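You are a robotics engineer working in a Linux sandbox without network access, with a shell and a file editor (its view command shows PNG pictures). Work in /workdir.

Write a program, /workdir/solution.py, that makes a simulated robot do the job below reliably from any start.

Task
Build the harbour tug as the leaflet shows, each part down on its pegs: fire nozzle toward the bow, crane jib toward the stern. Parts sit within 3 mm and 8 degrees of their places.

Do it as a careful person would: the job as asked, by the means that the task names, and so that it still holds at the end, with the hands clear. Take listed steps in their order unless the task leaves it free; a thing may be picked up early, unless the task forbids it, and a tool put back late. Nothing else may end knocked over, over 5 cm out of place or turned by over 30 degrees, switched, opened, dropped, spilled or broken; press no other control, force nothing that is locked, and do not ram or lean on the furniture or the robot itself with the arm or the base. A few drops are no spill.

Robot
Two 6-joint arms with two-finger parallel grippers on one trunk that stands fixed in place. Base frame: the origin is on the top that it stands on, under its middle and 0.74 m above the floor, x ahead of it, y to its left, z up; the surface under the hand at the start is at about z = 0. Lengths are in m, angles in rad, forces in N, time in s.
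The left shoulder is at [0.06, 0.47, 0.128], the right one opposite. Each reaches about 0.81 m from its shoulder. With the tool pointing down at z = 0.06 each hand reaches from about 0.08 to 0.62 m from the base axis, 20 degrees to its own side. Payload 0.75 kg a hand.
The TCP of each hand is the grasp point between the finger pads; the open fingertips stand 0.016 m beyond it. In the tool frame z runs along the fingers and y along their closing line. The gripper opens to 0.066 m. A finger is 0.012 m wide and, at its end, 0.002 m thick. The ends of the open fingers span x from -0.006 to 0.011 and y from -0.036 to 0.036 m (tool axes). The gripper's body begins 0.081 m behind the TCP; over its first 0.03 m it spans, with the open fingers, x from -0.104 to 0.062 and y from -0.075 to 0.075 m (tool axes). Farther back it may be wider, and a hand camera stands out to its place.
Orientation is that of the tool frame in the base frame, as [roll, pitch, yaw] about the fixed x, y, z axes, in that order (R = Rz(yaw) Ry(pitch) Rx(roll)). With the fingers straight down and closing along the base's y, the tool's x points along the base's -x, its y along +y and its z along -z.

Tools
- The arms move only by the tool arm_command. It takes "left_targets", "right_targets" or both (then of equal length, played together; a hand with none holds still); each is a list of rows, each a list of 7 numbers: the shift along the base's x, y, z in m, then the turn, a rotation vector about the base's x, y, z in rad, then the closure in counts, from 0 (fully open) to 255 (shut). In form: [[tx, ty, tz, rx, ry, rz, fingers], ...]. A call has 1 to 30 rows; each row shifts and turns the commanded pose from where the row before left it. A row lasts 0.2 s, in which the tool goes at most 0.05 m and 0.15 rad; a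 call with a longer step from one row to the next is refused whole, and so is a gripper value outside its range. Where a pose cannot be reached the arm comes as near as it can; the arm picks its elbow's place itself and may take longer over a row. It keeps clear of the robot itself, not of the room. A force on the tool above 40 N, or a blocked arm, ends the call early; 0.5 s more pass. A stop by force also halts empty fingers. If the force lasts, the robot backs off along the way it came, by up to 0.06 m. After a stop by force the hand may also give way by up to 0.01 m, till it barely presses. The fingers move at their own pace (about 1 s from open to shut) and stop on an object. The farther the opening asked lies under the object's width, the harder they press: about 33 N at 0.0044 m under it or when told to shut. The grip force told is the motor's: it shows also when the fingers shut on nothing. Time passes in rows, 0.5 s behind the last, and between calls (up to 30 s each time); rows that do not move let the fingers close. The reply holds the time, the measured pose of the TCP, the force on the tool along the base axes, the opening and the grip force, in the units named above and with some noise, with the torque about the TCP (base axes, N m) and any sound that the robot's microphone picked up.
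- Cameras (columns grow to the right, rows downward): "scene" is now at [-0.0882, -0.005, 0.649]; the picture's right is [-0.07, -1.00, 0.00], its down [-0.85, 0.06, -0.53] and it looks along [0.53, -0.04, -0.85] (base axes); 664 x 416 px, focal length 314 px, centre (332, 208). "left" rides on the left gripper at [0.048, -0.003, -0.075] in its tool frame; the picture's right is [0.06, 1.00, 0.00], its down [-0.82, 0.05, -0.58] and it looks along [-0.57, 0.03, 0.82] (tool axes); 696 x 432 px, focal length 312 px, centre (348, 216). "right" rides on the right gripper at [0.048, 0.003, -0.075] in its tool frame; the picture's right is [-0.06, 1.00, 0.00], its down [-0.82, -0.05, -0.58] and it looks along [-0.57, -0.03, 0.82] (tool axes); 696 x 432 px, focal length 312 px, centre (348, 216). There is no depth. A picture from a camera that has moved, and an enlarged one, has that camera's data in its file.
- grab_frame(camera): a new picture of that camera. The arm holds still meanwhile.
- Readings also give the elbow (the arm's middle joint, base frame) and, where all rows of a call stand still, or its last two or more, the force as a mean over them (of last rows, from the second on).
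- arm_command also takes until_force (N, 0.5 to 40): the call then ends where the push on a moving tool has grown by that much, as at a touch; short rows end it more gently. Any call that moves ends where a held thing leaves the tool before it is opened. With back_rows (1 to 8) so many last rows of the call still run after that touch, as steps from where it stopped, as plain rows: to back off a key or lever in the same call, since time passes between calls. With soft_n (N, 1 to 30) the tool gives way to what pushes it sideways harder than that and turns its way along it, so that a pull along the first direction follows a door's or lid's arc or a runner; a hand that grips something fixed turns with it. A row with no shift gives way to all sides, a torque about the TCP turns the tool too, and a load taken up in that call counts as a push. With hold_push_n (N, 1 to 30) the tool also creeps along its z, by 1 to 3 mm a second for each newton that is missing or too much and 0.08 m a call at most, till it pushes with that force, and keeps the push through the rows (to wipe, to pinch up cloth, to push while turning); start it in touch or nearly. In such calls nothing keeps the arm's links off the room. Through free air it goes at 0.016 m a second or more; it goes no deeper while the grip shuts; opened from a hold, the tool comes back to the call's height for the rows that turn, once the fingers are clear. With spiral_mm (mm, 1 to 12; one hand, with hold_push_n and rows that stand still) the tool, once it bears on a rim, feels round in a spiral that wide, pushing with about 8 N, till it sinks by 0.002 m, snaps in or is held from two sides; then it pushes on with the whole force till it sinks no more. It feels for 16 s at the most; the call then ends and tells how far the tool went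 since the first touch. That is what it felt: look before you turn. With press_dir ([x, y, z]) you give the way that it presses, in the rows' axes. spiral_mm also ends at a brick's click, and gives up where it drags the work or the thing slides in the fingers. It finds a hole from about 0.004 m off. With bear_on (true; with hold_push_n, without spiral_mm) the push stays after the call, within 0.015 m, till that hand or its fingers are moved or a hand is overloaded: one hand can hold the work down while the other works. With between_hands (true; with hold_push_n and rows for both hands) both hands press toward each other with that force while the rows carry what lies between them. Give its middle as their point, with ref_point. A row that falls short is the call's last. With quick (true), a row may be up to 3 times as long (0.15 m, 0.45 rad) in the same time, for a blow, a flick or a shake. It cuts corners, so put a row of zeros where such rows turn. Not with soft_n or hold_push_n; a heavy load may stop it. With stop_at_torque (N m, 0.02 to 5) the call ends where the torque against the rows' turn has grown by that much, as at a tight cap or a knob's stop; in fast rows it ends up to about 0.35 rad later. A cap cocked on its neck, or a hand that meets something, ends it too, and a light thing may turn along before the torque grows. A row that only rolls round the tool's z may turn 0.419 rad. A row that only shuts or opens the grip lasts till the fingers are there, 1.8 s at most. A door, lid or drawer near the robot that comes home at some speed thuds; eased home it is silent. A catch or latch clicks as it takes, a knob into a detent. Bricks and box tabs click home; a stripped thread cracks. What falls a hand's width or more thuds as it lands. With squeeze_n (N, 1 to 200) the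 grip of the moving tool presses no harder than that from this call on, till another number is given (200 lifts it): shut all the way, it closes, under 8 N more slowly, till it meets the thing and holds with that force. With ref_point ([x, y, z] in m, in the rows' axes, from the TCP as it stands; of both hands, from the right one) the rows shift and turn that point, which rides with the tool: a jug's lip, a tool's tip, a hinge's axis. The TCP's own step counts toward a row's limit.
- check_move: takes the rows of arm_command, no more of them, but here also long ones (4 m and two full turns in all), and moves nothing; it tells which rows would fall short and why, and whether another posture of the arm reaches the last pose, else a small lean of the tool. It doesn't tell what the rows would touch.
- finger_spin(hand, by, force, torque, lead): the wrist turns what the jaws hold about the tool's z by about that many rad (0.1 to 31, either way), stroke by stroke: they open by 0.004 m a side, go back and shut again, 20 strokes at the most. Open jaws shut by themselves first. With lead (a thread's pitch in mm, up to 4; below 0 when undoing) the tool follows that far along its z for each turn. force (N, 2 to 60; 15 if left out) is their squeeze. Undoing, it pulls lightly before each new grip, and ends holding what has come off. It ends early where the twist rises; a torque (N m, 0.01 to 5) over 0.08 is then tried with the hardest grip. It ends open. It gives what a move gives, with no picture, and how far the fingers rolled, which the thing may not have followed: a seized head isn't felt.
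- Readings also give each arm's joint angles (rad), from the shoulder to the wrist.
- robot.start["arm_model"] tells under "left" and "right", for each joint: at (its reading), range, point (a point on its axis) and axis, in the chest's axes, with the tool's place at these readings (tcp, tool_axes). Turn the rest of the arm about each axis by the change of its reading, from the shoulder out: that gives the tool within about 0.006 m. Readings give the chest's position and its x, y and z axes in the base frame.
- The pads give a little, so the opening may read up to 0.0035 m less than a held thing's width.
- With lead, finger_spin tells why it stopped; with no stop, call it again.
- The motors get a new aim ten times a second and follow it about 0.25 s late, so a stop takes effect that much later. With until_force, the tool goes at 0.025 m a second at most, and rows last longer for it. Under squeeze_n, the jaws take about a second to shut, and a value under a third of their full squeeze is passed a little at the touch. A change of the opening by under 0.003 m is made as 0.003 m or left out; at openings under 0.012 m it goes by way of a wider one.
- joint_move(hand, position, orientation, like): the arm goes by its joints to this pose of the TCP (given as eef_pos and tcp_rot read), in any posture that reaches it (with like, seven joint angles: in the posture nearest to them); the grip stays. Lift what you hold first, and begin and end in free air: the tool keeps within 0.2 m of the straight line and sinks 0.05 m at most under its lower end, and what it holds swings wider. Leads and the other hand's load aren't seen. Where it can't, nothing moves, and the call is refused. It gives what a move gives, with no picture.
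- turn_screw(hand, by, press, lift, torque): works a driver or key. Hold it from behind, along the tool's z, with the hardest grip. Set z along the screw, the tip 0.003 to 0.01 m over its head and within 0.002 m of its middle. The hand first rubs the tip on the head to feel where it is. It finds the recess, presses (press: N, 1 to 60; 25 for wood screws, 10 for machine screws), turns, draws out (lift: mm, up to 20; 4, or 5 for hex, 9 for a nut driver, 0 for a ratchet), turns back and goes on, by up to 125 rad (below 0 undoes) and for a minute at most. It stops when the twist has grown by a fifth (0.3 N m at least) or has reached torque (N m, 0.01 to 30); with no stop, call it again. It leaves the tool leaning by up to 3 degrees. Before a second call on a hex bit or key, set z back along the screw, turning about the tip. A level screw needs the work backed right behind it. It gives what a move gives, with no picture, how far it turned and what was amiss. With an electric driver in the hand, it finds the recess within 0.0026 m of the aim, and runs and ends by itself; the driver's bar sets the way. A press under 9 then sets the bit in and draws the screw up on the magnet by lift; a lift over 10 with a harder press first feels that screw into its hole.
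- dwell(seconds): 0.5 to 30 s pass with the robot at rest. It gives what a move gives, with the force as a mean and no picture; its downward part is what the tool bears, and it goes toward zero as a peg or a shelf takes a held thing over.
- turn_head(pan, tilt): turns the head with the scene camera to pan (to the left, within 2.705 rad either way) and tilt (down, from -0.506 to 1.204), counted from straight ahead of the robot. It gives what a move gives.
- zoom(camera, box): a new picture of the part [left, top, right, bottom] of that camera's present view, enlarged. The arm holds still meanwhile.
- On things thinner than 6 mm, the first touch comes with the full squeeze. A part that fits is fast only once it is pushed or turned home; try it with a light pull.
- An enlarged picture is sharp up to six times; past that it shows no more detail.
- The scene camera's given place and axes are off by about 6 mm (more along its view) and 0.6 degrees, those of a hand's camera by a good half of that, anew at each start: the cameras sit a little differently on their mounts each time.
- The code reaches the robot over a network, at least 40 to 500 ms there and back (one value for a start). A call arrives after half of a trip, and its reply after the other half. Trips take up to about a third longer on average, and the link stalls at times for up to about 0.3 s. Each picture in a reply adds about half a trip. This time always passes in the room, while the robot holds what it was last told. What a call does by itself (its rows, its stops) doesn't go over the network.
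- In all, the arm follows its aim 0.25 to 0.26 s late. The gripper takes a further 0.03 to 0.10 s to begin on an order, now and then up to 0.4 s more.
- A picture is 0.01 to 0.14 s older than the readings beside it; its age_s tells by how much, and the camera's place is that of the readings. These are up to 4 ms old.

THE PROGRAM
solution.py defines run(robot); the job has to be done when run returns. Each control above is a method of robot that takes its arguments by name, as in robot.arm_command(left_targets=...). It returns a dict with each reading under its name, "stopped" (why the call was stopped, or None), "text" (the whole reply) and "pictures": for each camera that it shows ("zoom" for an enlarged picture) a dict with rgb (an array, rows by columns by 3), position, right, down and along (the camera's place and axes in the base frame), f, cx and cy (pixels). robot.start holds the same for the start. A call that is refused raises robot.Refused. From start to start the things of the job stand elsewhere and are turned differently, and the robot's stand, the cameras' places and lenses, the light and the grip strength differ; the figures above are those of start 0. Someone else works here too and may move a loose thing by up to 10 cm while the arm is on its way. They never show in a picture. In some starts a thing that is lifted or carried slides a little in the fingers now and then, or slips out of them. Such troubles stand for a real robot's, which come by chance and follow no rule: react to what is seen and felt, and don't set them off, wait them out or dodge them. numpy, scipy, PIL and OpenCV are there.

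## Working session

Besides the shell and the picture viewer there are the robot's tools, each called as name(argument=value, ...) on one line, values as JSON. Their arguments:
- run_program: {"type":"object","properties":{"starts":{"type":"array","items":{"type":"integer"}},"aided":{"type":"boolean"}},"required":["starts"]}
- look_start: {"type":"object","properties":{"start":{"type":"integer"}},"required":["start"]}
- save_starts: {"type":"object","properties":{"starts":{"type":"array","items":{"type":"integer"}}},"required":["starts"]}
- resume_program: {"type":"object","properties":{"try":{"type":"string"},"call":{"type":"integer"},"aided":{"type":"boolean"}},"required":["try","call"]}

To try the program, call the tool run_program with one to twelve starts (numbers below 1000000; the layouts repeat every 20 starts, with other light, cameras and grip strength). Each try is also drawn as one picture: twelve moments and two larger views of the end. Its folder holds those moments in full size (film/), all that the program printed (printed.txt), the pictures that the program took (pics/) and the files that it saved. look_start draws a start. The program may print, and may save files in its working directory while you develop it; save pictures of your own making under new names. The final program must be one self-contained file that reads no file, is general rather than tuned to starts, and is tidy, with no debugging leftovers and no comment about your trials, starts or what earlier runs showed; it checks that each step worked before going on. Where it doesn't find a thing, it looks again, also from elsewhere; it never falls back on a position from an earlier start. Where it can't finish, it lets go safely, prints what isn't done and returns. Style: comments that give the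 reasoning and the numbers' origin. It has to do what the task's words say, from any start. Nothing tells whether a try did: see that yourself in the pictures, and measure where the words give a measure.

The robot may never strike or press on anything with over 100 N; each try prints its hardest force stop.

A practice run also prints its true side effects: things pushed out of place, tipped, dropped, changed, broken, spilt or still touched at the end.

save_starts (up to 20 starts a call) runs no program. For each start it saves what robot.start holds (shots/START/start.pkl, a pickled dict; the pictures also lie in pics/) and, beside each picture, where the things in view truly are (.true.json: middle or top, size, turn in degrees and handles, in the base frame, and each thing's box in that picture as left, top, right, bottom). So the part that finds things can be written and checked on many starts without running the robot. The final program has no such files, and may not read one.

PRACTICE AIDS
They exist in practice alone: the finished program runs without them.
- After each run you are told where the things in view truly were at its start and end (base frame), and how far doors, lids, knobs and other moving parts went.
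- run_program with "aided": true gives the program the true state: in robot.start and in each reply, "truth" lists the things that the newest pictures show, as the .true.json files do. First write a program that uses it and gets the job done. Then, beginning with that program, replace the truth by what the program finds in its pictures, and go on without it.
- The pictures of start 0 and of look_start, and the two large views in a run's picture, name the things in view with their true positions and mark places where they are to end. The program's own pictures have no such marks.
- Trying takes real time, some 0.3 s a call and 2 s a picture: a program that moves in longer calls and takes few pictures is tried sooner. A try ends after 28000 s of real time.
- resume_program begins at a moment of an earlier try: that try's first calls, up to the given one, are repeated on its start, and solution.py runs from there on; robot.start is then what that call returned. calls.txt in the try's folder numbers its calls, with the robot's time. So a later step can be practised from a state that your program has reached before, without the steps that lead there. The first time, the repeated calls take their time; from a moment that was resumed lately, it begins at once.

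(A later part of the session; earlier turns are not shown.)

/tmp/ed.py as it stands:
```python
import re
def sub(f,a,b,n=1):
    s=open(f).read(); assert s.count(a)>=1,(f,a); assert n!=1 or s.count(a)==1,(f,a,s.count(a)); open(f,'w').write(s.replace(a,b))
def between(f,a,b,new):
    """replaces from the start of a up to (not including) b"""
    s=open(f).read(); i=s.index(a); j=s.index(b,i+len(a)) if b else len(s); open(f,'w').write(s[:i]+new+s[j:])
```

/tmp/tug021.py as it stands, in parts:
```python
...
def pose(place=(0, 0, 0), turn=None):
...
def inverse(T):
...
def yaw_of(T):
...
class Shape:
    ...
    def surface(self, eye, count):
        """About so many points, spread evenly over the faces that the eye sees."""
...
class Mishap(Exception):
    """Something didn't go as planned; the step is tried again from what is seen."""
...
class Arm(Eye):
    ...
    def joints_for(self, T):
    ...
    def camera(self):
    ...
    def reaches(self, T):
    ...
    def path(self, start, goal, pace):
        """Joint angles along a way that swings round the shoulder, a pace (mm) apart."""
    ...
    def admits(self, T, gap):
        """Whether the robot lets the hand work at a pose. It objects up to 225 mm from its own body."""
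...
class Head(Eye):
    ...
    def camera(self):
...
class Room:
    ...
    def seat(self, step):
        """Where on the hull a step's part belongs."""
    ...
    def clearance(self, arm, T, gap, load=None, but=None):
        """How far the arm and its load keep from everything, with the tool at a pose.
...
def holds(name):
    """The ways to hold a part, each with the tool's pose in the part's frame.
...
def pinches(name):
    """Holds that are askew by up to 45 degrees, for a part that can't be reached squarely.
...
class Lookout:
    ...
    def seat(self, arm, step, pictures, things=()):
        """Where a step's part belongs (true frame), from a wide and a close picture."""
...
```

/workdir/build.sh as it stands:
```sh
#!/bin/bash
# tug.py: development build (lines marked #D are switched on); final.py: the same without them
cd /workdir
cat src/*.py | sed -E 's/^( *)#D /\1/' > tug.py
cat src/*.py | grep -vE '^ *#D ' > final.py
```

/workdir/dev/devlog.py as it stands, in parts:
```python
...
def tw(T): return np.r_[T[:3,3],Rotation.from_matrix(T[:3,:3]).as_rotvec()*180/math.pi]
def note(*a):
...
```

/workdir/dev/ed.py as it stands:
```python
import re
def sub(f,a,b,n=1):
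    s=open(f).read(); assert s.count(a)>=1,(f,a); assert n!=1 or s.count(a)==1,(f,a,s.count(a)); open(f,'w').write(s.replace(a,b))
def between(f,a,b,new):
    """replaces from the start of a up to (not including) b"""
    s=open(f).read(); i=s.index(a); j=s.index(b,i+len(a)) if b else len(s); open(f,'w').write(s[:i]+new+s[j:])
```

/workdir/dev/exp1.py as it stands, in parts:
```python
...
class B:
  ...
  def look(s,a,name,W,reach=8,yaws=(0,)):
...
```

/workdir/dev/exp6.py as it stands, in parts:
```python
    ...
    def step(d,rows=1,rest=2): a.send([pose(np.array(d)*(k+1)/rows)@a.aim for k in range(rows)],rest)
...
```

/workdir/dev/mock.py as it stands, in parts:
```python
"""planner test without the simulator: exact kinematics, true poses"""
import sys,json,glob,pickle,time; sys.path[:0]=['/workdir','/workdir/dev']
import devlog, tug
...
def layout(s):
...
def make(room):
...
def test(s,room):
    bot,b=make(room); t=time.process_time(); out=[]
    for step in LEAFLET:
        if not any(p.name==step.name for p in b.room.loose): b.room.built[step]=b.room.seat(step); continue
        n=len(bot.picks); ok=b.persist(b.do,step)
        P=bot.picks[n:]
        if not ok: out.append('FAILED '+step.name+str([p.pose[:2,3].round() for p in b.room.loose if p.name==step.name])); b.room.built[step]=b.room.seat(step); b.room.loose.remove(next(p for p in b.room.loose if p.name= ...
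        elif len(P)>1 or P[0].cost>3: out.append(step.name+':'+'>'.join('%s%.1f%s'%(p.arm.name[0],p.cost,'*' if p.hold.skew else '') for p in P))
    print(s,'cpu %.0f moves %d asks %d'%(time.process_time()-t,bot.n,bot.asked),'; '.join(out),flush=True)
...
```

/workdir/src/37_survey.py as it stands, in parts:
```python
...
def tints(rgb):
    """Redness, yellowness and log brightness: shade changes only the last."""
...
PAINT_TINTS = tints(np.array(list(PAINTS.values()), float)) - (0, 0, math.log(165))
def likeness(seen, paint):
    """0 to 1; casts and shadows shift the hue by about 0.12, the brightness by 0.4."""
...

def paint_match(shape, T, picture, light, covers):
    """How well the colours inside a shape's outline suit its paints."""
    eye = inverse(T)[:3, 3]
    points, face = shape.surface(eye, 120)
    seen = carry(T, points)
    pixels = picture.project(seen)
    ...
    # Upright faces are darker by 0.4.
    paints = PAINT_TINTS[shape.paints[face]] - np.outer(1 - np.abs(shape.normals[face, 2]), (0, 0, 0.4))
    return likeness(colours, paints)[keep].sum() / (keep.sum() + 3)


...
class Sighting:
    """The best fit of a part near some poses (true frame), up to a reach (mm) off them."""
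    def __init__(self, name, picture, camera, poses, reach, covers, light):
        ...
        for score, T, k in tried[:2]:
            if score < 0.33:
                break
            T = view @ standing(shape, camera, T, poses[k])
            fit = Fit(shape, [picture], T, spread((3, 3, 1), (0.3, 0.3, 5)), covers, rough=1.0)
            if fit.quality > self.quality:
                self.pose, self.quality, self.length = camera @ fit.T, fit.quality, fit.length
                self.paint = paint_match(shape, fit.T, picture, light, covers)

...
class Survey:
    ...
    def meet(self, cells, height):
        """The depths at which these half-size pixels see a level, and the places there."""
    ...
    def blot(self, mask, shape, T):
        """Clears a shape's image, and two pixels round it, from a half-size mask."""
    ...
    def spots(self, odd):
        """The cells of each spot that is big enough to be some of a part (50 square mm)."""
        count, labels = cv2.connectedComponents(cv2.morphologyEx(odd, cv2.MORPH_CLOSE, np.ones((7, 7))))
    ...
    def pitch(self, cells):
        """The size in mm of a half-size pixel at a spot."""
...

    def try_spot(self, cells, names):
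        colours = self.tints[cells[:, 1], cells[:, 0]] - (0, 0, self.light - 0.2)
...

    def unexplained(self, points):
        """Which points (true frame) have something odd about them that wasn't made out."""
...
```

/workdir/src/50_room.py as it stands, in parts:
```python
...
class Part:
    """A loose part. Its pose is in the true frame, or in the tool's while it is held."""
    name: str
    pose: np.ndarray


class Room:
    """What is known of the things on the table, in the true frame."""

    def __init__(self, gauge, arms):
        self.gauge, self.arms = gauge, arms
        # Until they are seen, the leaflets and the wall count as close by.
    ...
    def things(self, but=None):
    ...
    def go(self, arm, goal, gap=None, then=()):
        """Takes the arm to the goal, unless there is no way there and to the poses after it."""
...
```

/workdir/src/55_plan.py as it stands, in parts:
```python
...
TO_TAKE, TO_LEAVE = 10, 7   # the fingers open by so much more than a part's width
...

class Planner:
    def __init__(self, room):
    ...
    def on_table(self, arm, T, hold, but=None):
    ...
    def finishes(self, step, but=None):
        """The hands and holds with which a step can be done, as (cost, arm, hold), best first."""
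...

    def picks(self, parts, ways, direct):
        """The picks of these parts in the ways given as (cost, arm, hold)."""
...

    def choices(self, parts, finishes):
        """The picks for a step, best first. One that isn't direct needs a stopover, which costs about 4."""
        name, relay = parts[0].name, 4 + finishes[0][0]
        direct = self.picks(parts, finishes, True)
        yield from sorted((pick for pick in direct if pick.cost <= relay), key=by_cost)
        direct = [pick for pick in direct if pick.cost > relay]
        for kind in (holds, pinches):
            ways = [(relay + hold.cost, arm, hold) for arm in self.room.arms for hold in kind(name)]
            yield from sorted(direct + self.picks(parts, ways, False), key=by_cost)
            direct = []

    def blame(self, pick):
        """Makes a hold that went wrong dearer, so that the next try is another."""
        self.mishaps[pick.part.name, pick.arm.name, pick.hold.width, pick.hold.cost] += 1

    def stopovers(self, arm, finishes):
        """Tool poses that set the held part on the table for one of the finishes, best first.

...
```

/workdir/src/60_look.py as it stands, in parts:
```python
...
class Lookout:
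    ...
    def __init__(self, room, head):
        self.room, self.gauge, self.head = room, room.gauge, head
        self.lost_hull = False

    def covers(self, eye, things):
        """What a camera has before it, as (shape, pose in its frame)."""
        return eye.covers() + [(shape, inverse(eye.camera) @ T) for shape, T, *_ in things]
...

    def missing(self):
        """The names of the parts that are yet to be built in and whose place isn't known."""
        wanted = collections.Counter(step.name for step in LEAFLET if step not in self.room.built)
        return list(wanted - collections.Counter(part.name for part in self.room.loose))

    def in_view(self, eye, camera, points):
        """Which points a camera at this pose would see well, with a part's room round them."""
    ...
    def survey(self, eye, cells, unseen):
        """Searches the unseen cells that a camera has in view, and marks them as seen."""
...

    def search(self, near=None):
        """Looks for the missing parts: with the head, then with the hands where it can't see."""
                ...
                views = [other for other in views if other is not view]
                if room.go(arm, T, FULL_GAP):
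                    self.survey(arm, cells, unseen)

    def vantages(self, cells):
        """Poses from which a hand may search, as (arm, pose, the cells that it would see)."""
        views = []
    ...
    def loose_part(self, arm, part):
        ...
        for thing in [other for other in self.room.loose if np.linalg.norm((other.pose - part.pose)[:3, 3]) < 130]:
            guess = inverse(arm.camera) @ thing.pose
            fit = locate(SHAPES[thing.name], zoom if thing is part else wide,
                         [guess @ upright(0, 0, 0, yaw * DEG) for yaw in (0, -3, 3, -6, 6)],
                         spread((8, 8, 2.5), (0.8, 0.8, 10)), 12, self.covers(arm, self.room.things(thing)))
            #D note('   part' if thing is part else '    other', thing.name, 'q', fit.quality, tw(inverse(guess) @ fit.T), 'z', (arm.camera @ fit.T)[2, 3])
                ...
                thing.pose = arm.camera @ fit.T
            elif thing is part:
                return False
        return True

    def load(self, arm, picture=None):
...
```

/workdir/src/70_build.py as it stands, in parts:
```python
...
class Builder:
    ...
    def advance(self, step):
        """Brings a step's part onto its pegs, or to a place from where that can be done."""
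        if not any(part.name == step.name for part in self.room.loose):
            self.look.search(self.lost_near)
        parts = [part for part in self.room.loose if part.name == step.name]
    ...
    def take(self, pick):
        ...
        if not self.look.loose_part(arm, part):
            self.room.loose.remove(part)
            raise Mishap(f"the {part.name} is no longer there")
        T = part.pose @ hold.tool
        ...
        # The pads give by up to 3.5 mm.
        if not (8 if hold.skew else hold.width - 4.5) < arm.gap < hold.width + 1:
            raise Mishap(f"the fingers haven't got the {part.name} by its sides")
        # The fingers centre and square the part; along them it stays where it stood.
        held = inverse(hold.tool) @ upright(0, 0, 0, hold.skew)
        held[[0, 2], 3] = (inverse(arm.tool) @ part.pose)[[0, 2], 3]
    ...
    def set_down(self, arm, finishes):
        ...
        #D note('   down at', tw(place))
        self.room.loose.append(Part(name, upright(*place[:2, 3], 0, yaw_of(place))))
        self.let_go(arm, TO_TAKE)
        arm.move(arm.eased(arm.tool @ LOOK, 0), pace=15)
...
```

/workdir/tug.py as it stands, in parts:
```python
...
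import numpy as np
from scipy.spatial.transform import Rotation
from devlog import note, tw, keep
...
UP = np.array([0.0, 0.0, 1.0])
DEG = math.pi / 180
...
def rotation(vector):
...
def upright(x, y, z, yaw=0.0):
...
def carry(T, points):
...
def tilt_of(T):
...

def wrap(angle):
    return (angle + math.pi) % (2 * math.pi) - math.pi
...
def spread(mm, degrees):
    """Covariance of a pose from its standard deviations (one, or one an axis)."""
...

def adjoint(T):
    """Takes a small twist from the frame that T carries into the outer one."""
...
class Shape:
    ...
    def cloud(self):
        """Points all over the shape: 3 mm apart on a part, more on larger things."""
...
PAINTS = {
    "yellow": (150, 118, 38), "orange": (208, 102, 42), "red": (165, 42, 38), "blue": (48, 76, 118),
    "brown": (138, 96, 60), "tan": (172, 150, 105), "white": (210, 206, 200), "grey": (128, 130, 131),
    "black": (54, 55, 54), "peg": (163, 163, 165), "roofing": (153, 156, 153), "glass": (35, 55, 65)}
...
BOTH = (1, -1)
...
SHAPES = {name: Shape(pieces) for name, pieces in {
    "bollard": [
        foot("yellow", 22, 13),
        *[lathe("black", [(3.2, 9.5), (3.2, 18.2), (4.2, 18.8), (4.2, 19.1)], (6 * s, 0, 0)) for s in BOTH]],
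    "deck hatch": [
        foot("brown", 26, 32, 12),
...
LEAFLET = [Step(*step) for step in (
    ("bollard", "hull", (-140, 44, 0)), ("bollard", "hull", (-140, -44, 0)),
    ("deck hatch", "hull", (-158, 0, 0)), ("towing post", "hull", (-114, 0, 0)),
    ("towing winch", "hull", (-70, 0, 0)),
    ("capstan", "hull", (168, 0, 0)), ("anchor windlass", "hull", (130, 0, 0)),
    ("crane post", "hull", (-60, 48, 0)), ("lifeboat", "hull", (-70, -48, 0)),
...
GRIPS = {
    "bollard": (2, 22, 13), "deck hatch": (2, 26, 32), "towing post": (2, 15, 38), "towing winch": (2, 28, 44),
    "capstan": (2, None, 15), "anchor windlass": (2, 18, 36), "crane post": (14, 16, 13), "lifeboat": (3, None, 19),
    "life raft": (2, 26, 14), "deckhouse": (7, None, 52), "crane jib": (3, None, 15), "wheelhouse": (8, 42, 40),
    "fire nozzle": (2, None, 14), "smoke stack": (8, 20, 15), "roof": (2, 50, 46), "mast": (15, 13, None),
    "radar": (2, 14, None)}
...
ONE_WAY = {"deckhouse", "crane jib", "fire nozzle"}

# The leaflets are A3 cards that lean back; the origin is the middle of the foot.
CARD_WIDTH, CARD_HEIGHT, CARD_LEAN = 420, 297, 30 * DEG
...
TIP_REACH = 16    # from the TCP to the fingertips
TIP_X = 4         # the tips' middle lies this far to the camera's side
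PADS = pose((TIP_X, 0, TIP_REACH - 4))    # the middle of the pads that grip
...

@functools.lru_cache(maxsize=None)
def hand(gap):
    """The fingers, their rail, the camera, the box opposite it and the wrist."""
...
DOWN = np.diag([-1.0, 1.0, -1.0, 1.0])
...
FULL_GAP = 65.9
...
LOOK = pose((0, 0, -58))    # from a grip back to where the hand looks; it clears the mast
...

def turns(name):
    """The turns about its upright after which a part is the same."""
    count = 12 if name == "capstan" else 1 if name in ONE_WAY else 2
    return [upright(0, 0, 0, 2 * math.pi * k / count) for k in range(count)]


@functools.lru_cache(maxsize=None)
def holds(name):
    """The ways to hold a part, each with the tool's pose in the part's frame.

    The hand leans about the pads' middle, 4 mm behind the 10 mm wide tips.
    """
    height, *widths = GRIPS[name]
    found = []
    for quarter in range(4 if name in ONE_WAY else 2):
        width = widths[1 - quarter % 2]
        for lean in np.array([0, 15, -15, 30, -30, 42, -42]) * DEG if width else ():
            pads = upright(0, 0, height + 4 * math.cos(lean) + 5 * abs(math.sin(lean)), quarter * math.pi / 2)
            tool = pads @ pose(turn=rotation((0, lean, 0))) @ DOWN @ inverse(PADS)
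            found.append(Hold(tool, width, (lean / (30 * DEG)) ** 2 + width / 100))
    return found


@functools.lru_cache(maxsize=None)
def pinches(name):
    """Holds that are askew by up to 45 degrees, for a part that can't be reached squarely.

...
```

View /tmp/a.png

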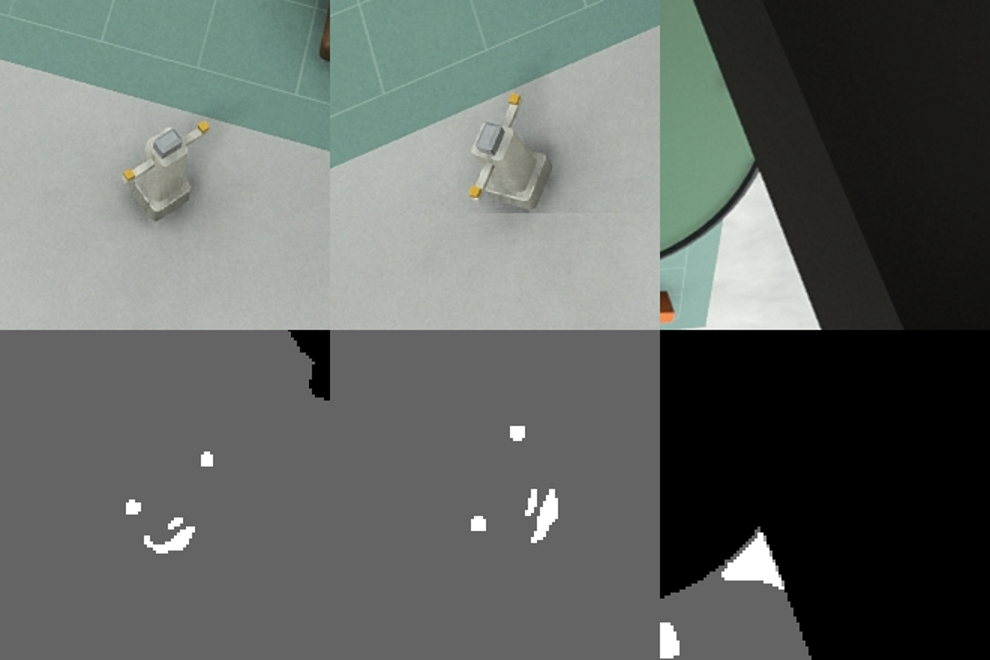

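```bash
cd /workdir; cat > /tmp/e.py <<'E'
import sys; sys.path[:0]=['/workdir/dev']
from ed import *
f='src/37_survey.py'
sub(f,'if score < 0.33:','if score < 0.25:')
E
./py /tmp/e.py; ./build.sh; ./py dev/mock.py 16 4; cat > /tmp/t.py <<'E'
import sys; sys.path[:0]=['/workdir','/workdir/dev']
from mock import *
room=layout(16); bot,b=make(room)
for s in LEAFLET[:14]: b.room.built[s]=b.room.seat(s)
b.room.loose=[p for p in b.room.loose if p.name in [s.name for s in LEAFLET[14:]]]
part=[p for p in b.room.loose if p.name=='fire nozzle'][0]; arm=b.arms[1]
print(devlog.tw(part.pose),devlog.tw(room['hull']))
for h in holds(part.name)+pinches(part.name):
    T=part.pose@h.tool
    if all(arm.reaches(X) for X in (T,T@LOOK)):
        print('%.1f w%.0f'%(h.cost,h.width),h.skew/DEG,arm.joints_for(T).round(2),[round(b.room.clearance(arm,X,h.width+10,but=part),1) for X in (T,T@pose((0,0,-25)),T@LOOK)],arm.admits(T,h.width+10))
E
./py /tmp/t.py
```

```text
16 cpu 31 moves 392 asks 146 deckhouse:l5.1>r0.5; fire nozzle:r5.8*>r0.1; smoke stack:r4.1
4 cpu 41 moves 465 asks 233 bollard:l6.8*>r0.1; bollard:r3.9; deck hatch:r9.4*>r0.3; lifeboat:r11.3*>r1.8; deckhouse:l5.0>r0.5; crane jib:l4.3>r0.1; radar:l4.3>r0.1
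[ 188.9  -390.79   -0.04    0.02   -0.06   92.32] [ 291.97 -241.35   66.      0.      0.    -88.97]
0.1 w14 0.0 [ 0.57 -0.2   2.55  0.    0.79 -1.04] [np.float64(2.3), np.float64(11.4), np.float64(22.7)] False
0.4 w14 0.0 [ 0.83 -0.05  2.45 -0.23  0.93 -0.63] [np.float64(0.4), np.float64(6.2), np.float64(17.2)] False
0.4 w14 0.0 [ 0.21 -0.26  2.61  0.37  0.78 -1.66] [np.float64(-12.1), np.float64(-5.2), np.float64(5.0)] False
1.1 w14 0.0 [ 0.99  0.15  2.35 -0.33  1.1  -0.4 ] [np.float64(-1.8), np.float64(1.1), np.float64(6.1)] True
1.1 w14 0.0 [-0.17 -0.16  2.64  0.67  0.91 -2.27] [np.float64(-19.5), np.float64(-14.8), np.float64(-1.0)] False
2.1 w14 0.0 [ 1.07  0.32  2.26 -0.38  1.23 -0.29] [np.float64(-15.6), np.float64(-4.5), np.float64(4.2)] True
2.1 w14 0.0 [-0.42  0.02  2.63  0.78  1.02 -2.63] [np.float64(-20.5), np.float64(-17.4), np.float64(-2.4)] False
0.1 w14 0.0 [ 0.53 -0.22  2.56  0.    0.8   2.06] [np.float64(3.3), np.float64(12.4), np.float64(23.1)] False
0.4 w14 0.0 [ 0.15 -0.26  2.62  0.37  0.79  1.42] [np.float64(-10.9), np.float64(-4.7), np.float64(5.6)] False
0.4 w14 0.0 [ 0.8  -0.07  2.47 -0.23  0.94  2.49] [np.float64(0.7), np.float64(8.2), np.float64(18.6)] False
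1.1 w14 0.0 [-0.22 -0.13  2.64  0.66  0.9   0.82] [np.float64(-19.3), np.float64(-13.0), np.float64(0.9)] False
1.1 w14 0.0 [ 0.97  0.12  2.36 -0.34  1.11  2.72] [np.float64(-2.0), np.float64(0.0), np.float64(6.1)] True
2.1 w14 0.0 [-0.45  0.06  2.63  0.77  1.01  0.47] [np.float64(-21.0), np.float64(-15.7), np.float64(0.1)] False
2.1 w14 0.0 [ 1.06  0.29  2.28 -0.38  1.25  2.84] [np.float64(-16.9), np.float64(-6.1), np.float64(4.4)] True
1.4 w16 14.999999999999998 [ 0.58 -0.21  2.55  0.    0.8  -1.3 ] [np.float64(0.9), np.float64(10.1), np.float64(22.1)] False
1.4 w16 -14.999999999999998 [ 0.57 -0.2   2.54  0.    0.8  -0.78] [np.float64(2.4), np.float64(9.6), np.float64(21.2)] True
2.7 w19 29.999999999999996 [ 0.58 -0.21  2.55  0.    0.8  -1.56] [np.float64(3.9), np.float64(10.5), np.float64(21.7)] False
2.6 w19 -29.999999999999996 [ 0.56 -0.2   2.54  0.    0.8  -0.52] [np.float64(-5.6), np.float64(10.7), np.float64(22.0)] True
4.3 w26 45.0 [ 0.58 -0.22  2.55  0.    0.8  -1.82] [np.float64(0.4), np.float64(9.1), np.float64(20.2)] False
4.3 w26 -45.0 [ 0.56 -0.2   2.54  0.    0.8  -0.27] [np.float64(-5.4), np.float64(13.9), np.float64(24.1)] True
1.6 w16 14.999999999999998 [ 0.88 -0.09  2.49 -0.28  0.91 -0.8 ] [np.float64(8.0), np.float64(13.3), np.float64(23.0)] False
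1.6 w16 -14.999999999999998 [ 0.77 -0.02  2.42 -0.17  0.96 -0.47] [np.float64(-9.9), np.float64(1.2), np.float64(14.0)] True
2.9 w19 29.999999999999996 [ 0.92 -0.14  2.53 -0.32  0.87 -0.99] [np.float64(4.3), np.float64(13.9), np.float64(25.8)] False
2.9 w19 -29.999999999999996 [ 0.7   0.01  2.4  -0.12  0.98 -0.31] [np.float64(-18.8), np.float64(-13.6), np.float64(9.6)] True
4.6 w26 45.0 [ 0.95 -0.2   2.58 -0.36  0.83 -1.2 ] [np.float64(-4.3), np.float64(5.0), np.float64(17.4)] False
4.5 w26 -45.0 [ 0.63  0.02  2.38 -0.06  0.99 -0.16] [np.float64(-18.5), np.float64(-17.2), np.float64(6.0)] True
1.6 w16 14.999999999999998 [ 0.21 -0.21  2.57  0.36  0.84 -1.91] [np.float64(-2.6), np.float64(6.9), np.float64(19.3)] False
1.6 w16 -14.999999999999998 [ 0.24 -0.33  2.65  0.35  0.74 -1.36] [np.float64(-8.5), np.float64(-5.1), np.float64(0.8)] False
2.8 w18 29.999999999999996 [ 0.23 -0.16  2.53  0.32  0.88 -2.13] [np.float64(0.6), np.float64(9.1), np.float64(19.5)] False
2.8 w18 -29.999999999999996 [ 0.31 -0.39  2.68  0.29  0.68 -0.99] [np.float64(6.8), np.float64(9.6), np.float64(13.3)] False
4.2 w22 45.0 [ 0.26 -0.11  2.5   0.28  0.92 -2.32] [np.float64(-5.2), np.float64(3.1), np.float64(14.7)] False
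4.1 w22 -45.0 [ 0.42 -0.43  2.7   0.18  0.64 -0.54] [np.float64(-3.9), np.float64(-1.0), np.float64(4.2)] False
2.4 w16 14.999999999999998 [ 1.09  0.1   2.41 -0.42  1.06 -0.5 ] [np.float64(-0.0), np.float64(6.9), np.float64(21.6)] False
2.4 w16 -14.999999999999998 [ 0.88  0.19  2.3  -0.25  1.14 -0.31] [np.float64(-31.8), np.float64(-10.1), np.float64(0.1)] True
3.7 w19 29.999999999999996 [ 1.18  0.03  2.48 -0.5   1.01 -0.6 ] [np.float64(4.5), np.float64(19.5), np.float64(30.0)] False
3.6 w19 -29.999999999999996 [ 0.77  0.22  2.26 -0.17  1.17 -0.21] [np.float64(-31.8), np.float64(-19.3), np.float64(-9.3)] True
5.3 w26 45.0 [ 1.26 -0.05  2.57 -0.59  0.95 -0.71] [np.float64(-5.3), np.float64(4.0), np.float64(17.9)] False
5.3 w26 -45.0 [ 0.67  0.24  2.23 -0.09  1.19 -0.11] [np.float64(-31.8), np.float64(-19.3), np.float64(-14.8)] True
2.4 w16 14.999999999999998 [-0.12 -0.07  2.56  0.59  0.97 -2.41] [np.float64(-3.7), np.float64(5.4), np.float64(19.3)] False
2.4 w16 -14.999999999999998 [-0.19 -0.29  2.72  0.73  0.85 -2.08] [np.float64(-29.4), np.float64(-28.5), np.float64(-24.5)] False
3.6 w18 29.999999999999996 [-0.04  0.01  2.49  0.5   1.02 -2.52] [np.float64(-8.5), np.float64(2.0), np.float64(15.0)] False
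4.6 w19 45.0 [ 0.05  0.07  2.42  0.42  1.07 -2.63] [np.float64(-9.6), np.float64(-3.3), np.float64(7.1)] False
3.3 w16 14.999999999999998 [ 1.19  0.27  2.34 -0.47  1.18 -0.35] [np.float64(-11.9), np.float64(-1.6), np.float64(16.4)] False
3.3 w16 -14.999999999999998 [ 0.94  0.36  2.2  -0.28  1.28 -0.23] [np.float64(-37.8), np.float64(-38.1), np.float64(-22.4)] True
4.6 w19 29.999999999999996 [ 1.32  0.21  2.43 -0.57  1.12 -0.4 ] [np.float64(3.3), np.float64(15.8), np.float64(32.1)] False
4.6 w19 -29.999999999999996 [ 0.81  0.39  2.15 -0.19  1.32 -0.16] [np.float64(-39.3), np.float64(-38.2), np.float64(-22.4)] True
6.3 w26 45.0 [ 1.44  0.14  2.53 -0.67  1.06 -0.44] [np.float64(-4.9), np.float64(4.2), np.float64(22.2)] False
6.3 w26 -45.0 [ 0.69  0.4   2.12 -0.1   1.34 -0.08] [np.float64(-39.3), np.float64(-38.2), np.float64(-22.4)] True
3.3 w16 14.999999999999998 [-0.3   0.11  2.53  0.67  1.09 -2.68] [np.float64(-3.7), np.float64(6.3), np.float64(24.6)] False
3.3 w16 -14.999999999999998 [-0.52 -0.1   2.74  0.88  0.98 -2.56] [np.float64(-42.8), np.float64(-41.7), np.float64(-32.1)] False
4.5 w18 29.999999999999996 [-0.19  0.18  2.43  0.57  1.14 -2.73] [np.float64(-16.0), np.float64(1.5), np.float64(14.1)] False
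5.6 w19 45.0 [-0.06  0.24  2.35  0.47  1.2  -2.78] [np.float64(-16.0), np.float64(-10.2), np.float64(0.2)] False
1.4 w16 14.999999999999998 [ 0.52 -0.22  2.55  0.    0.8   1.79] [np.float64(1.8), np.float64(10.9), np.float64(22.9)] False
1.4 w16 -14.999999999999998 [ 0.53 -0.23  2.56  0.    0.81  2.32] [np.float64(3.1), np.float64(11.6), np.float64(23.2)] False
2.7 w19 29.999999999999996 [ 0.52 -0.21  2.55  0.    0.8   1.53] [np.float64(4.5), np.float64(10.1), np.float64(21.6)] False
2.6 w19 -29.999999999999996 [ 0.54 -0.23  2.56  0.    0.81  2.59] [np.float64(-14.4), np.float64(-5.3), np.float64(13.3)] True
4.3 w26 45.0 [ 0.52 -0.21  2.55  0.    0.8   1.27] [np.float64(0.3), np.float64(5.7), np.float64(19.3)] False
4.3 w26 -45.0 [ 0.54 -0.23  2.56  0.    0.81  2.86] [np.float64(-36.0), np.float64(-19.7), np.float64(13.3)] True
1.6 w16 14.999999999999998 [ 0.16 -0.2   2.57  0.35  0.84  1.18] [np.float64(-0.9), np.float64(8.5), np.float64(21.0)] False
1.6 w16 -14.999999999999998 [ 0.19 -0.34  2.66  0.36  0.74  1.72] [np.float64(-6.6), np.float64(-3.4), np.float64(2.3)] False
2.8 w18 29.999999999999996 [ 0.18 -0.14  2.53  0.32  0.88  0.97] [np.float64(-1.2), np.float64(9.6), np.float64(18.2)] False
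2.8 w18 -29.999999999999996 [ 0.26 -0.41  2.7   0.3   0.7   2.1 ] [np.float64(-24.4), np.float64(-14.3), np.float64(-1.8)] False
4.2 w22 45.0 [ 0.22 -0.09  2.49  0.27  0.91  0.78] [np.float64(-5.7), np.float64(0.4), np.float64(13.3)] False
4.1 w22 -45.0 [ 0.38 -0.46  2.72  0.18  0.65  2.56] [np.float64(-60.4), np.float64(-49.1), np.float64(-23.3)] False
1.6 w16 14.999999999999998 [ 0.84 -0.12  2.5  -0.28  0.91  2.3 ] [np.float64(8.0), np.float64(13.3), np.float64(23.0)] False
1.6 w16 -14.999999999999998 [ 0.74 -0.05  2.44 -0.18  0.97  2.65] [np.float64(-2.2), np.float64(4.5), np.float64(15.1)] True
2.9 w19 29.999999999999996 [ 0.88 -0.16  2.54 -0.33  0.87  2.11] [np.float64(6.0), np.float64(14.1), np.float64(25.7)] False
2.9 w19 -29.999999999999996 [ 0.68 -0.02  2.42 -0.12  0.99  2.82] [np.float64(-3.8), np.float64(3.4), np.float64(13.1)] True
4.6 w26 45.0 [ 0.89 -0.22  2.58 -0.36  0.83  1.89] [np.float64(-2.7), np.float64(6.7), np.float64(19.3)] False
2.4 w16 14.999999999999998 [-0.16 -0.04  2.56  0.58  0.96  0.69] [np.float64(-2.9), np.float64(7.4), np.float64(21.2)] False
2.4 w16 -14.999999999999998 [-0.26 -0.27  2.73  0.73  0.85  1.  ] [np.float64(-27.9), np.float64(-27.0), np.float64(-23.6)] False
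3.6 w18 29.999999999999996 [-0.07  0.04  2.48  0.5   1.01  0.59] [np.float64(-6.3), np.float64(-0.3), np.float64(14.7)] False
4.6 w19 45.0 [0.02 0.1  2.4  0.41 1.06 0.49] [np.float64(-11.1), np.float64(-6.3), np.float64(5.8)] False
2.4 w16 14.999999999999998 [ 1.06  0.07  2.42 -0.43  1.07  2.62] [np.float64(-1.0), np.float64(5.3), np.float64(21.5)] False
2.4 w16 -14.999999999999998 [ 0.87  0.16  2.31 -0.26  1.15  2.82] [np.float64(-12.6), np.float64(-5.3), np.float64(3.0)] True
3.7 w19 29.999999999999996 [ 1.15  0.    2.49 -0.51  1.02  2.51] [np.float64(2.3), np.float64(18.2), np.float64(29.6)] False
3.6 w19 -29.999999999999996 [ 0.77  0.19  2.28 -0.17  1.18  2.93] [np.float64(-14.2), np.float64(-7.2), np.float64(2.7)] True
5.3 w26 45.0 [ 1.22 -0.08  2.57 -0.6   0.96  2.39] [np.float64(-4.1), np.float64(5.9), np.float64(19.8)] False
3.3 w16 14.999999999999998 [-0.33  0.15  2.52  0.66  1.07  0.43] [np.float64(-3.0), np.float64(8.8), np.float64(27.1)] False
3.3 w16 -14.999999999999998 [-0.57 -0.05  2.74  0.87  0.97  0.52] [np.float64(-41.8), np.float64(-40.7), np.float64(-29.8)] False
4.5 w18 29.999999999999996 [-0.21  0.22  2.42  0.56  1.13  0.39] [np.float64(-14.7), np.float64(-3.2), np.float64(13.8)] False
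5.6 w19 45.0 [-0.08  0.28  2.33  0.46  1.19  0.34] [np.float64(-14.7), np.float64(-11.8), np.float64(-1.8)] False
3.3 w16 14.999999999999998 [ 1.18  0.24  2.35 -0.48  1.2   2.77] [np.float64(-12.7), np.float64(-2.3), np.float64(14.2)] False
3.3 w16 -14.999999999999998 [ 0.93  0.33  2.22 -0.29  1.3   2.9 ] [np.float64(-18.8), np.float64(-16.8), np.float64(-16.6)] True
4.6 w19 29.999999999999996 [ 1.3   0.18  2.44 -0.58  1.14  2.72] [np.float64(0.9), np.float64(13.1), np.float64(30.5)] False
6.3 w26 45.0 [ 1.42  0.1   2.54 -0.68  1.08  2.67] [np.float64(-4.2), np.float64(6.3), np.float64(24.7)] False
```

```bash
cd /workdir; cat dev/ed.py; cat > /tmp/e.py <<'E'
import sys; sys.path[:0]=['/workdir/dev']
from ed import *
sub('src/00_head.py','from scipy.spatial.transform','from scipy.spatial import ConvexHull\nfrom scipy.spatial.transform')
f='src/10_geometry.py'
sub(f,'''def adjoint(T):''','''def level_spread(T, mm, degrees):
    """The same along the table's axes, for a part at the pose T. One that lies may have rolled."""
    back = adjoint(pose(turn=T[:3, :3].T))
    return back @ (spread(mm, degrees) + (0 if stands(T) else spread(0, 5))) @ back.T


def adjoint(T):''')
sub(f,'''def wrap(angle):''','''def stands(T):
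    return tilt_of(T) < 15 * DEG


def swivelled(T, yaw):
    """The pose turned about the plumb line through its origin."""
    return pose(T[:3, 3], rotation((0, 0, yaw)) @ T[:3, :3])


def wrap(angle):''')
f='src/25_kit.py'
sub(f,'''# The leaflets are A3''','''
def turns(name):
    """The turns about its upright after which a part is the same."""
    count = 12 if name == "capstan" else 1 if name in ONE_WAY else 2
    return [upright(0, 0, 0, 2 * math.pi * k / count) for k in range(count)]


@functools.lru_cache(maxsize=None)
def stances(name):
    """How a part can rest with its middle over the origin: upright first, then fallen over.

    It rests on a face of its convex hull that has its weight above it.
    """
    shape = SHAPES[name]
    planes, weight = ConvexHull(shape.corners).equations, shape.cloud.mean(0)
    normals, heights = planes[:, :3], -planes @ (*weight, 1)
    downs = [-UP]
    for k in np.argsort(heights):
        alike = np.array([carry(turn, downs) @ normals[k] for turn in turns(name)]).max() > math.cos(18 * DEG)
        if not alike and np.max(normals @ normals[k] * heights[k] - heights) < 0.3:
            downs.append(normals[k])
    found = [pose(turn=Rotation.align_vectors([-UP], [down])[0].as_matrix()) for down in downs]
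    return [pose(-np.append(carry(T, shape.middle)[:2], carry(T, shape.corners)[:, 2].min())) @ T for T in found]


# The leaflets are A3''')
f='src/55_plan.py'
between(f,'def turns(name):','@functools.lru_cache(maxsize=None)\ndef holds','')
E
./py /tmp/e.py; sed -n 1,30p src/55_plan.py; ./build.sh; ./py -c "
from tug import *
import scipy; print(scipy.__version__, np.__version__, cv2.__version__)
for n in SHAPES: print(n,[(round(tilt_of(T)/DEG),round(math.atan2(T[2,1],T[2,0])/DEG)) for T in stances(n)])
"
```

```text
import re
def sub(f,a,b,n=1):
    s=open(f).read(); assert s.count(a)>=1,(f,a); assert n!=1 or s.count(a)==1,(f,a,s.count(a)); open(f,'w').write(s.replace(a,b))
def between(f,a,b,new):
    """replaces from the start of a up to (not including) b"""
    s=open(f).read(); i=s.index(a); j=s.index(b,i+len(a)) if b else len(s); open(f,'w').write(s[:i]+new+s[j:])

# --------------------------------------------------------------------------
# Planning: which hand takes a part, and how. A cost of 1 is that of a hand
# which leans by 30 degrees.
# --------------------------------------------------------------------------

LOOK = pose((0, 0, -58))    # from a grip back to where the hand looks; it clears the mast
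HOVER = 32                  # from this high the camera sees the peg past a small part
TO_TAKE, TO_LEAVE = 10, 7   # the fingers open by so much more than a part's width

Hold = collections.namedtuple("Hold", "tool width cost skew", defaults=[0])
Pick = collections.namedtuple("Pick", "cost arm part turn hold direct")


def by_cost(option):
    return option[0]


@functools.lru_cache(maxsize=None)
def holds(name):
    """The ways to hold a part, each with the tool's pose in the part's frame.

    The hand leans about the pads' middle, 4 mm behind the 10 mm wide tips.
    """
    height, *widths = GRIPS[name]
    found = []
    for quarter in range(4 if name in ONE_WAY else 2):
        width = widths[1 - quarter % 2]
        for lean in np.array([0, 15, -15, 30, -30, 42, -42]) * DEG if width else ():
            pads = upright(0, 0, height + 4 * math.cos(lean) + 5 * abs(math.sin(lean)), quarter * math.pi / 2)
1.16.1 2.3.5 4.12.0
bollard [(0, 0), (103, -90), (180, 180), (90, 180)]
deck hatch [(0, 0), (180, 180), (90, 0), (90, -90)]
towing post [(0, 0), (100, 0), (180, 180), (90, -90)]
towing winch [(0, 0), (102, 0), (169, 0), (93, -90)]
capstan [(0, 0), (90, -113), (180, 180)]
anchor windlass [(0, 0), (99, 180), (180, 180), (95, -90)]
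crane post [(0, 0), (93, -90), (94, 180), (96, -146), (96, 146), (180, 180)]
lifeboat [(0, 0), (85, -90), (132, -90), (180, 180), (66, 0)]
life raft [(0, 0), (94, -90), (169, -90), (90, 0), (127, -9)]
deckhouse [(0, 0), (180, 180), (90, -90), (90, 90), (90, 0), (90, 180)]
crane jib [(0, 0), (90, -90), (90, 90), (171, 180), (121, -90), (121, 90), (152, -101), (152, 101), (43, -56), (43, 56), (90, 180), (106, 0)]
wheelhouse [(0, 0), (180, 180), (153, -90), (149, 0), (90, -90), (90, 0)]
fire nozzle [(0, 0), (111, -90), (111, 90), (90, -90), (90, 90), (115, 0), (90, 0), (125, -34), (125, 34), (67, 180), (74, -156), (74, 156), (90, -34), (90, 34), (162, -11)]
smoke stack [(0, 0), (90, -90), (90, 180), (90, -146), (90, -34), (180, 180)]
roof [(0, 0), (180, 180), (161, -90), (161, 0), (90, -90), (90, 180)]
mast [(0, 0), (95, 180), (75, -90), (150, -90), (180, 180)]
radar [(0, 0), (128, 0), (180, 180), (90, 0), (46, -90), (57, -56), (57, 56)]
```

```bash
cd /workdir; cat > /tmp/e.py <<'E'
import sys; sys.path[:0]=['/workdir/dev']
from ed import *
f='src/37_survey.py'
sub(f,'spread((3, 3, 1), (0.3, 0.3, 5)), covers, rough=1.0)','level_spread(poses[k], (3, 3, 1), (0.3, 0.3, 5)), covers)')
sub(f,'''The cells of each spot that is big enough to be some of a part (50 square mm).''','''The cells of each spot in a mask.''')
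between(f,'    def try_spot(','    def unexplained','''    def try_spot(self, cells, names, keen):
        """Sightings of the named parts at a spot that has their colours.

        A keen try also allows for their having fallen over, or for an upright
        one that hardly stands out.
        """
        colours = self.tints[cells[:, 1], cells[:, 0]] - (0, 0, self.light - 0.2)
        area = (likeness(colours[:, None], PAINT_TINTS) > 0.4).sum(0) * self.pitch(cells) ** 2
        centre, radius = cv2.minEnclosingCircle(cells.astype(np.float32))
        for name in names:
            shape = SHAPES[name]
            for stance in stances(name)[:None if keen else 1]:
                place = self.meet(np.array(centre), carry(stance, shape.middle)[2])[1]
                face = shape.surface(carry(inverse(stance), self.camera[:3, 3] - (*place, 0)), 60)[1]
                # Of a large pale part, only some of the rim may stand out.
                need = np.bincount(shape.paints[face], minlength=len(PAINTS)) / 60 * min(shape.radius, 28) ** 2
                if np.minimum(need, area).sum() < 0.3 * need.sum() and not (keen and stands(stance)):
                    continue
                sighting = self.sight(name, stance, place, abs(radius * self.pitch(cells) - shape.radius) + 6)
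                if sighting.quality > 0.45:
                    # A long part also fits fairly well beside its place.
                    again = self.sight(name, stance, carry(sighting.pose, shape.middle)[:2], 0.7 * shape.radius)
                    yield max(sighting, again, key=by_quality)

    def sight(self, name, stance, place, reach):
        whole = math.pi if stands(stance) and name not in ONE_WAY else 2 * math.pi
        poses = [upright(*place, 0, yaw) @ stance for yaw in np.arange(0, whole, 2.5 / SHAPES[name].radius)]
        return Sighting(name, self.picture, self.camera, poses, reach, self.covers, self.light)

    def parts(self, names, keen=False):
        """Sightings of the named parts. What one leaves of its spot is tried again."""
        found, waiting = [], self.spots(self.odd)
        while waiting:
            cells = waiting.pop()
            cells = cells[self.odd[cells[:, 1], cells[:, 0]] > 0]
            # The smallest part shows 200 square mm; a lamp of the mast shows 15.
            if len(cells) * self.pitch(cells) ** 2 < (15 if keen else 50):
                continue
            good = [sighting for sighting in self.try_spot(cells, names, keen) if sighting.good]
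            if good:
                best = max(good, key=lambda sighting: (sighting.quality - 0.45) * sighting.paint * sighting.length)
                found.append(best)
                self.covers.append((SHAPES[best.name], inverse(self.camera) @ best.pose))
                self.blot(self.odd, *self.covers[-1])
                rest = np.zeros_like(self.odd)
                rest[cells[:, 1], cells[:, 0]] = self.odd[cells[:, 1], cells[:, 0]]
                if rest.sum() < len(cells):
                    waiting += self.spots(rest)
        return found

''')
sub(f,'''def paint_match(shape, T, picture, light, covers):
    """How well the colours inside a shape's outline suit its paints."""''','''def paint_match(shape, T, camera, picture, light, covers):
    """How well the colours inside a shape's outline suit its paints."""''')
sub(f,'np.outer(1 - np.abs(shape.normals[face, 2]), (0, 0, 0.4))','np.outer(1 - np.abs(shape.normals[face] @ (camera @ T)[2, :3]), (0, 0, 0.4))')
sub(f,'paint_match(shape, fit.T, picture','paint_match(shape, fit.T, camera, picture')

f='src/55_plan.py'
between(f,'Hold = collections','class Planner','''# `tool` is the tool's pose in the part's frame, `shut` the same once the fingers have squared the part.
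Hold = collections.namedtuple("Hold", "tool width cost shut", defaults=[None])
Pick = collections.namedtuple("Pick", "cost arm part turn hold direct")


def by_cost(option):
    return option[0]


def grip_pose(height, yaw, lean, cant=0):
    """The tool's pose with its fingertips so high on a part; the angles are in degrees.

    The hand turns about the pads' middle, 4 mm behind the 10 mm wide tips.
    """
    pads = upright(0, 0, height + 4 * abs(math.cos(lean * DEG)) + 5 * abs(math.sin(lean * DEG)), yaw * DEG)
    return pads @ pose(turn=rotation((cant * DEG, 0, 0)) @ rotation((0, lean * DEG, 0))) @ DOWN @ inverse(PADS)


def sides(name):
    """The yaws of a hand that closes along a part's axes, each with the part's width that way."""
    return [(90 * quarter, GRIPS[name][2 - quarter % 2]) for quarter in range(4 if name in ONE_WAY else 2)]


@functools.lru_cache(maxsize=None)
def holds(name):
    """The ways to hold a part squarely by two faces."""
    return [Hold(grip_pose(GRIPS[name][0], yaw, lean), width, (lean / 30) ** 2 + width / 100)
            for yaw, width in sides(name) if width for lean in (0, 15, -15, 30, -30, 42, -42)]


@functools.lru_cache(maxsize=None)
def pinches(name):
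    """Last resorts: holds askew for a part in a tight place, and from the side or below for a fallen one.

    The fingers turn the part as they shut, or else hold it by two corners.
    """
    askew = itertools.product((0, 10, -10, 20, -20, 30, -30, 42, -42), range(-45, 46, 15), range(-16, 17, 8))
    fallen = [(sign * lean, 0, 0) for sign in BOTH for lean in range(48, 181, 6)]
    found = []
    for (lean, skew, cant), (yaw, square), higher in itertools.product([*askew, *fallen], sides(name), (0, 3)):
        height = GRIPS[name][0] + higher + ((square or 0) + TO_TAKE) / 2 * abs(math.sin(cant * DEG))
        tool = grip_pose(height, yaw + skew, lean, cant)
        x, y, z = carry(inverse(tool), SHAPES[name].cloud).T
        # A finger widens by 0.28 mm a side for each mm from its tip.
        between = (z < TIP_REACH + 2) & (np.abs(x - TIP_X) < 8 + 0.28 * (TIP_REACH - z))
        width = 2 * np.abs(y[between]).max(initial=0)
        if width + TO_LEAVE < FULL_GAP and height + 3 < SHAPES[name].high[2]:
            cost = 2 + abs(lean) / 20 + abs(skew) / 15 + abs(cant) / 8 + higher / 6 + abs(width - (square or 0)) / 5
            found.append(Hold(tool, width, cost, grip_pose(height, yaw, lean)))
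    return found


''')
between(f,'    def picks(self','    def blame','''    def choices(self, parts, finishes):
        """The picks for a step, best first. One that isn't direct needs a stopover, which costs about 4."""
        name, relay = parts[0].name, 4 + finishes[0][0]
        ways = [(*finish, True) for finish in finishes]
        ways += [(relay + hold.cost, arm, hold, False) for hold in holds(name) + pinches(name) for arm in self.room.arms]
        picks = []
        for least, arm, hold, direct in sorted(ways, key=by_cost):
            while picks and picks[0].cost <= least:
                yield picks.pop(0)
            for part, turn in itertools.product(parts, turns(name)):
                cost = least + self.on_table(arm, part.pose @ turn @ hold.tool, hold, part)
                if cost < math.inf:
                    cost += self.mishaps[name, arm.name, hold.width, hold.cost]
                    picks = sorted([*picks, Pick(cost, arm, part, turn, hold, direct)], key=by_cost)
        yield from picks

''')
f='src/60_look.py'
sub(f,'''        self.lost_hull = False

    def covers''','''        self.lost_hull = False
        self.phantoms = []    # parts that were sighted, but weren't there at a close look

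    def covers''')
between(f,'    def missing(self):','    def in_view','''    def wanted(self):
        return collections.Counter(step.name for step in LEAFLET if step not in self.room.built)

    def missing(self):
        """The names of the parts that are yet to be built in and whose place isn't known."""
        return list(self.wanted() - collections.Counter(part.name for part in self.room.loose))

''')
between(f,'        wanted = collections.Counter(step.name for step in LEAFLET if step not in self.room.built)\n        found','    def search','''        self.register(eye, survey.parts(self.wanted()))
        # A keen search takes long, so it is kept for the last few.
        if len(self.missing()) <= 3:
            self.register(eye, survey.parts(self.missing(), keen=True))
        # Where something shows that wasn't made out, a closer look is worth more.
        unseen[shown] *= np.where(survey.unexplained(cells[shown]), 3 if eye is self.head else 0.2, 0)

    def register(self, eye, sightings):
        """Takes up what a camera has sighted, unless that has twice proved wrong."""
        found = [Part(sighting.name, sighting.pose) for sighting in sightings]
        found = [part for part in found if sum(other.name == part.name and other.meets(part) for other in self.phantoms) < 2]
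        #D note('survey', eye.name, [(s.name, s.pose[:2, 3].round(), round(tilt_of(s.pose) / DEG), round(s.quality, 2)) for s in sightings])
        # A part that shows in a new place is most likely one that no longer shows in its old one.
        known = sorted(self.room.loose, key=lambda part: self.in_view(eye, eye.camera, part.pose[None, :3, 3])[0])
        wanted, self.room.loose = self.wanted(), []
        for part in found + known:
            if wanted[part.name] and not any(part.meets(other) for other in self.room.loose):
                wanted[part.name] -= 1
                self.room.loose.append(part)

''')
sub(f,'''                if room.go(arm, T, FULL_GAP):
                    self.survey(arm, cells, unseen)
''','''                if room.go(arm, T, FULL_GAP):
                    self.survey(arm, cells, unseen)
        # It may have been the close looks that were wrong.
        self.phantoms.clear()
''')
sub(f,'''                         [guess @ upright(0, 0, 0, yaw * DEG) for yaw in (0, -3, 3, -6, 6)],
                         spread((8, 8, 2.5), (0.8, 0.8, 10)), 12, self.covers(arm, self.room.things(thing)))''','''                         [inverse(arm.camera) @ swivelled(thing.pose, yaw * DEG) for yaw in (0, -3, 3, -6, 6)],
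                         level_spread(thing.pose, (8, 8, 2.5), (0.8, 0.8, 10)), 12,
                         self.covers(arm, self.room.things(thing)))''')
sub(f,'''            guess = inverse(arm.camera) @ thing.pose
''','''            #D guess = inverse(arm.camera) @ thing.pose
''')
sub(f,'''            elif thing is part:
                return False''','''            elif thing is part:
                self.room.loose.remove(part)
                self.phantoms.append(part)
                return False''')
f='src/50_room.py'
sub(f,'''    pose: np.ndarray

''','''    pose: np.ndarray

    def meets(self, other):
        """Whether two parts are in the same place, as far as a sighting from afar can tell."""
        mine, its = (carry(part.pose, SHAPES[part.name].middle) for part in (self, other))
        return np.linalg.norm((mine - its)[:2]) < 12

''')
f='src/70_build.py'
sub(f,'''        if not any(part.name == step.name for part in self.room.loose):
            self.look.search''','''        if step.name in self.look.missing():
            self.look.search''')
sub(f,'''            self.room.loose.remove(part)
            raise Mishap(f"the {part.name} is no longer there")''','''            raise Mishap(f"the {part.name} is no longer there")''')
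sub(f,'(8 if hold.skew else hold.width - 4.5)','(hold.width - 4.5 if hold.shut is None else 8)')
sub(f,'held = inverse(hold.tool) @ upright(0, 0, 0, hold.skew)','held = inverse(hold.tool if hold.shut is None else hold.shut)')
sub(f,'''        self.room.loose.append(Part(name, upright(*place[:2, 3], 0, yaw_of(place))))
''','''        # A part that leans far may fall either way, and is looked for anew.
        self.lost_near = place[:3, 3]
        if stands(place):
            self.room.loose.append(Part(name, upright(*place[:2, 3], 0, yaw_of(place))))
''')
sub('dev/mock.py',"'*' if p.hold.skew else ''","'*' if p.hold.shut is not None else ''")
E
./py /tmp/e.py; ./build.sh; (./py dev/mock.py 16 4 0 1 2 3 5 6 7 8 > /tmp/m1.txt &  ./py dev/mock.py 9 10 11 12 13 14 15 17 18 19 > /tmp/m2.txt; wait); cat /tmp/m1.txt /tmp/m2.txt
```

```text
16 cpu 23 moves 392 asks 82 deckhouse:l5.1>r0.5; fire nozzle:r7.9*>r0.1; smoke stack:r4.1
4 cpu 36 moves 485 asks 391 bollard:l8.9*>r0.1; bollard:l4.6>r0.1; deck hatch:r9.0*>r0.3; lifeboat:r15.8*>r1.8; deckhouse:l5.0>r0.5; crane jib:l4.3>r0.1; radar:l4.3>r0.1
0 cpu 20 moves 396 asks 355 anchor windlass:l4.4>r0.3
1 cpu 20 moves 410 asks 70 mast:l10.0*>r0.1; radar:l4.4>r0.2
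2 cpu 27 moves 432 asks 198 wheelhouse:l8.5*>r0.4; mast:l4.3>r0.1; radar:l4.3>r0.1
3 cpu 16 moves 391 asks 72 radar:l4.3>r0.2
5 cpu 16 moves 368 asks 137 radar:l3.2
6 cpu 18 moves 372 asks 131 smoke stack:l3.1; radar:r3.4
7 cpu 25 moves 418 asks 156 deck hatch:r4.5>l0.3; smoke stack:r7.2*>l0.3
8 cpu 23 moves 407 asks 132 deck hatch:r4.9>l0.3; roof:r9.4*>l0.5
9 cpu 25 moves 445 asks 103 deckhouse:l5.0>r0.7; crane jib:l4.3>r0.1; smoke stack:l4.4>r0.2; radar:l4.3>r0.1
10 cpu 17 moves 416 asks 74 mast:l4.3>r0.1; radar:l4.3>r0.1
11 cpu 20 moves 431 asks 87 anchor windlass:l4.4>r0.2; life raft:l4.6>r0.1; smoke stack:r4.1; radar:l4.3>r0.1
12 cpu 17 moves 366 asks 223 anchor windlass:r3.1; smoke stack:l4.2
13 cpu 18 moves 406 asks 111 lifeboat:r10.2*>r1.8; crane jib:l4.3>r0.2; smoke stack:l4.2
14 cpu 20 moves 422 asks 167 deck hatch:r4.6>l0.3; fire nozzle:r9.7*>r0.1; radar:l4.3>r0.2
15 cpu 20 moves 391 asks 171 mast:l3.1; radar:l4.3>r0.1
17 cpu 30 moves 442 asks 126 life raft:l6.2>l0.6; crane jib:l11.5*>l0.4; mast:l4.4>r0.1; radar:l4.3>r0.1
18 cpu 28 moves 462 asks 89 deckhouse:l5.0>r0.5; crane jib:l4.3>r0.2; smoke stack:l9.6*>r0.2; mast:l4.5>r0.1; radar:l4.3>r0.1
19 cpu 22 moves 419 asks 66 anchor windlass:l4.4>r0.2; crane post:l4.3>r0.1; smoke stack:r4.4>r0.2
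```

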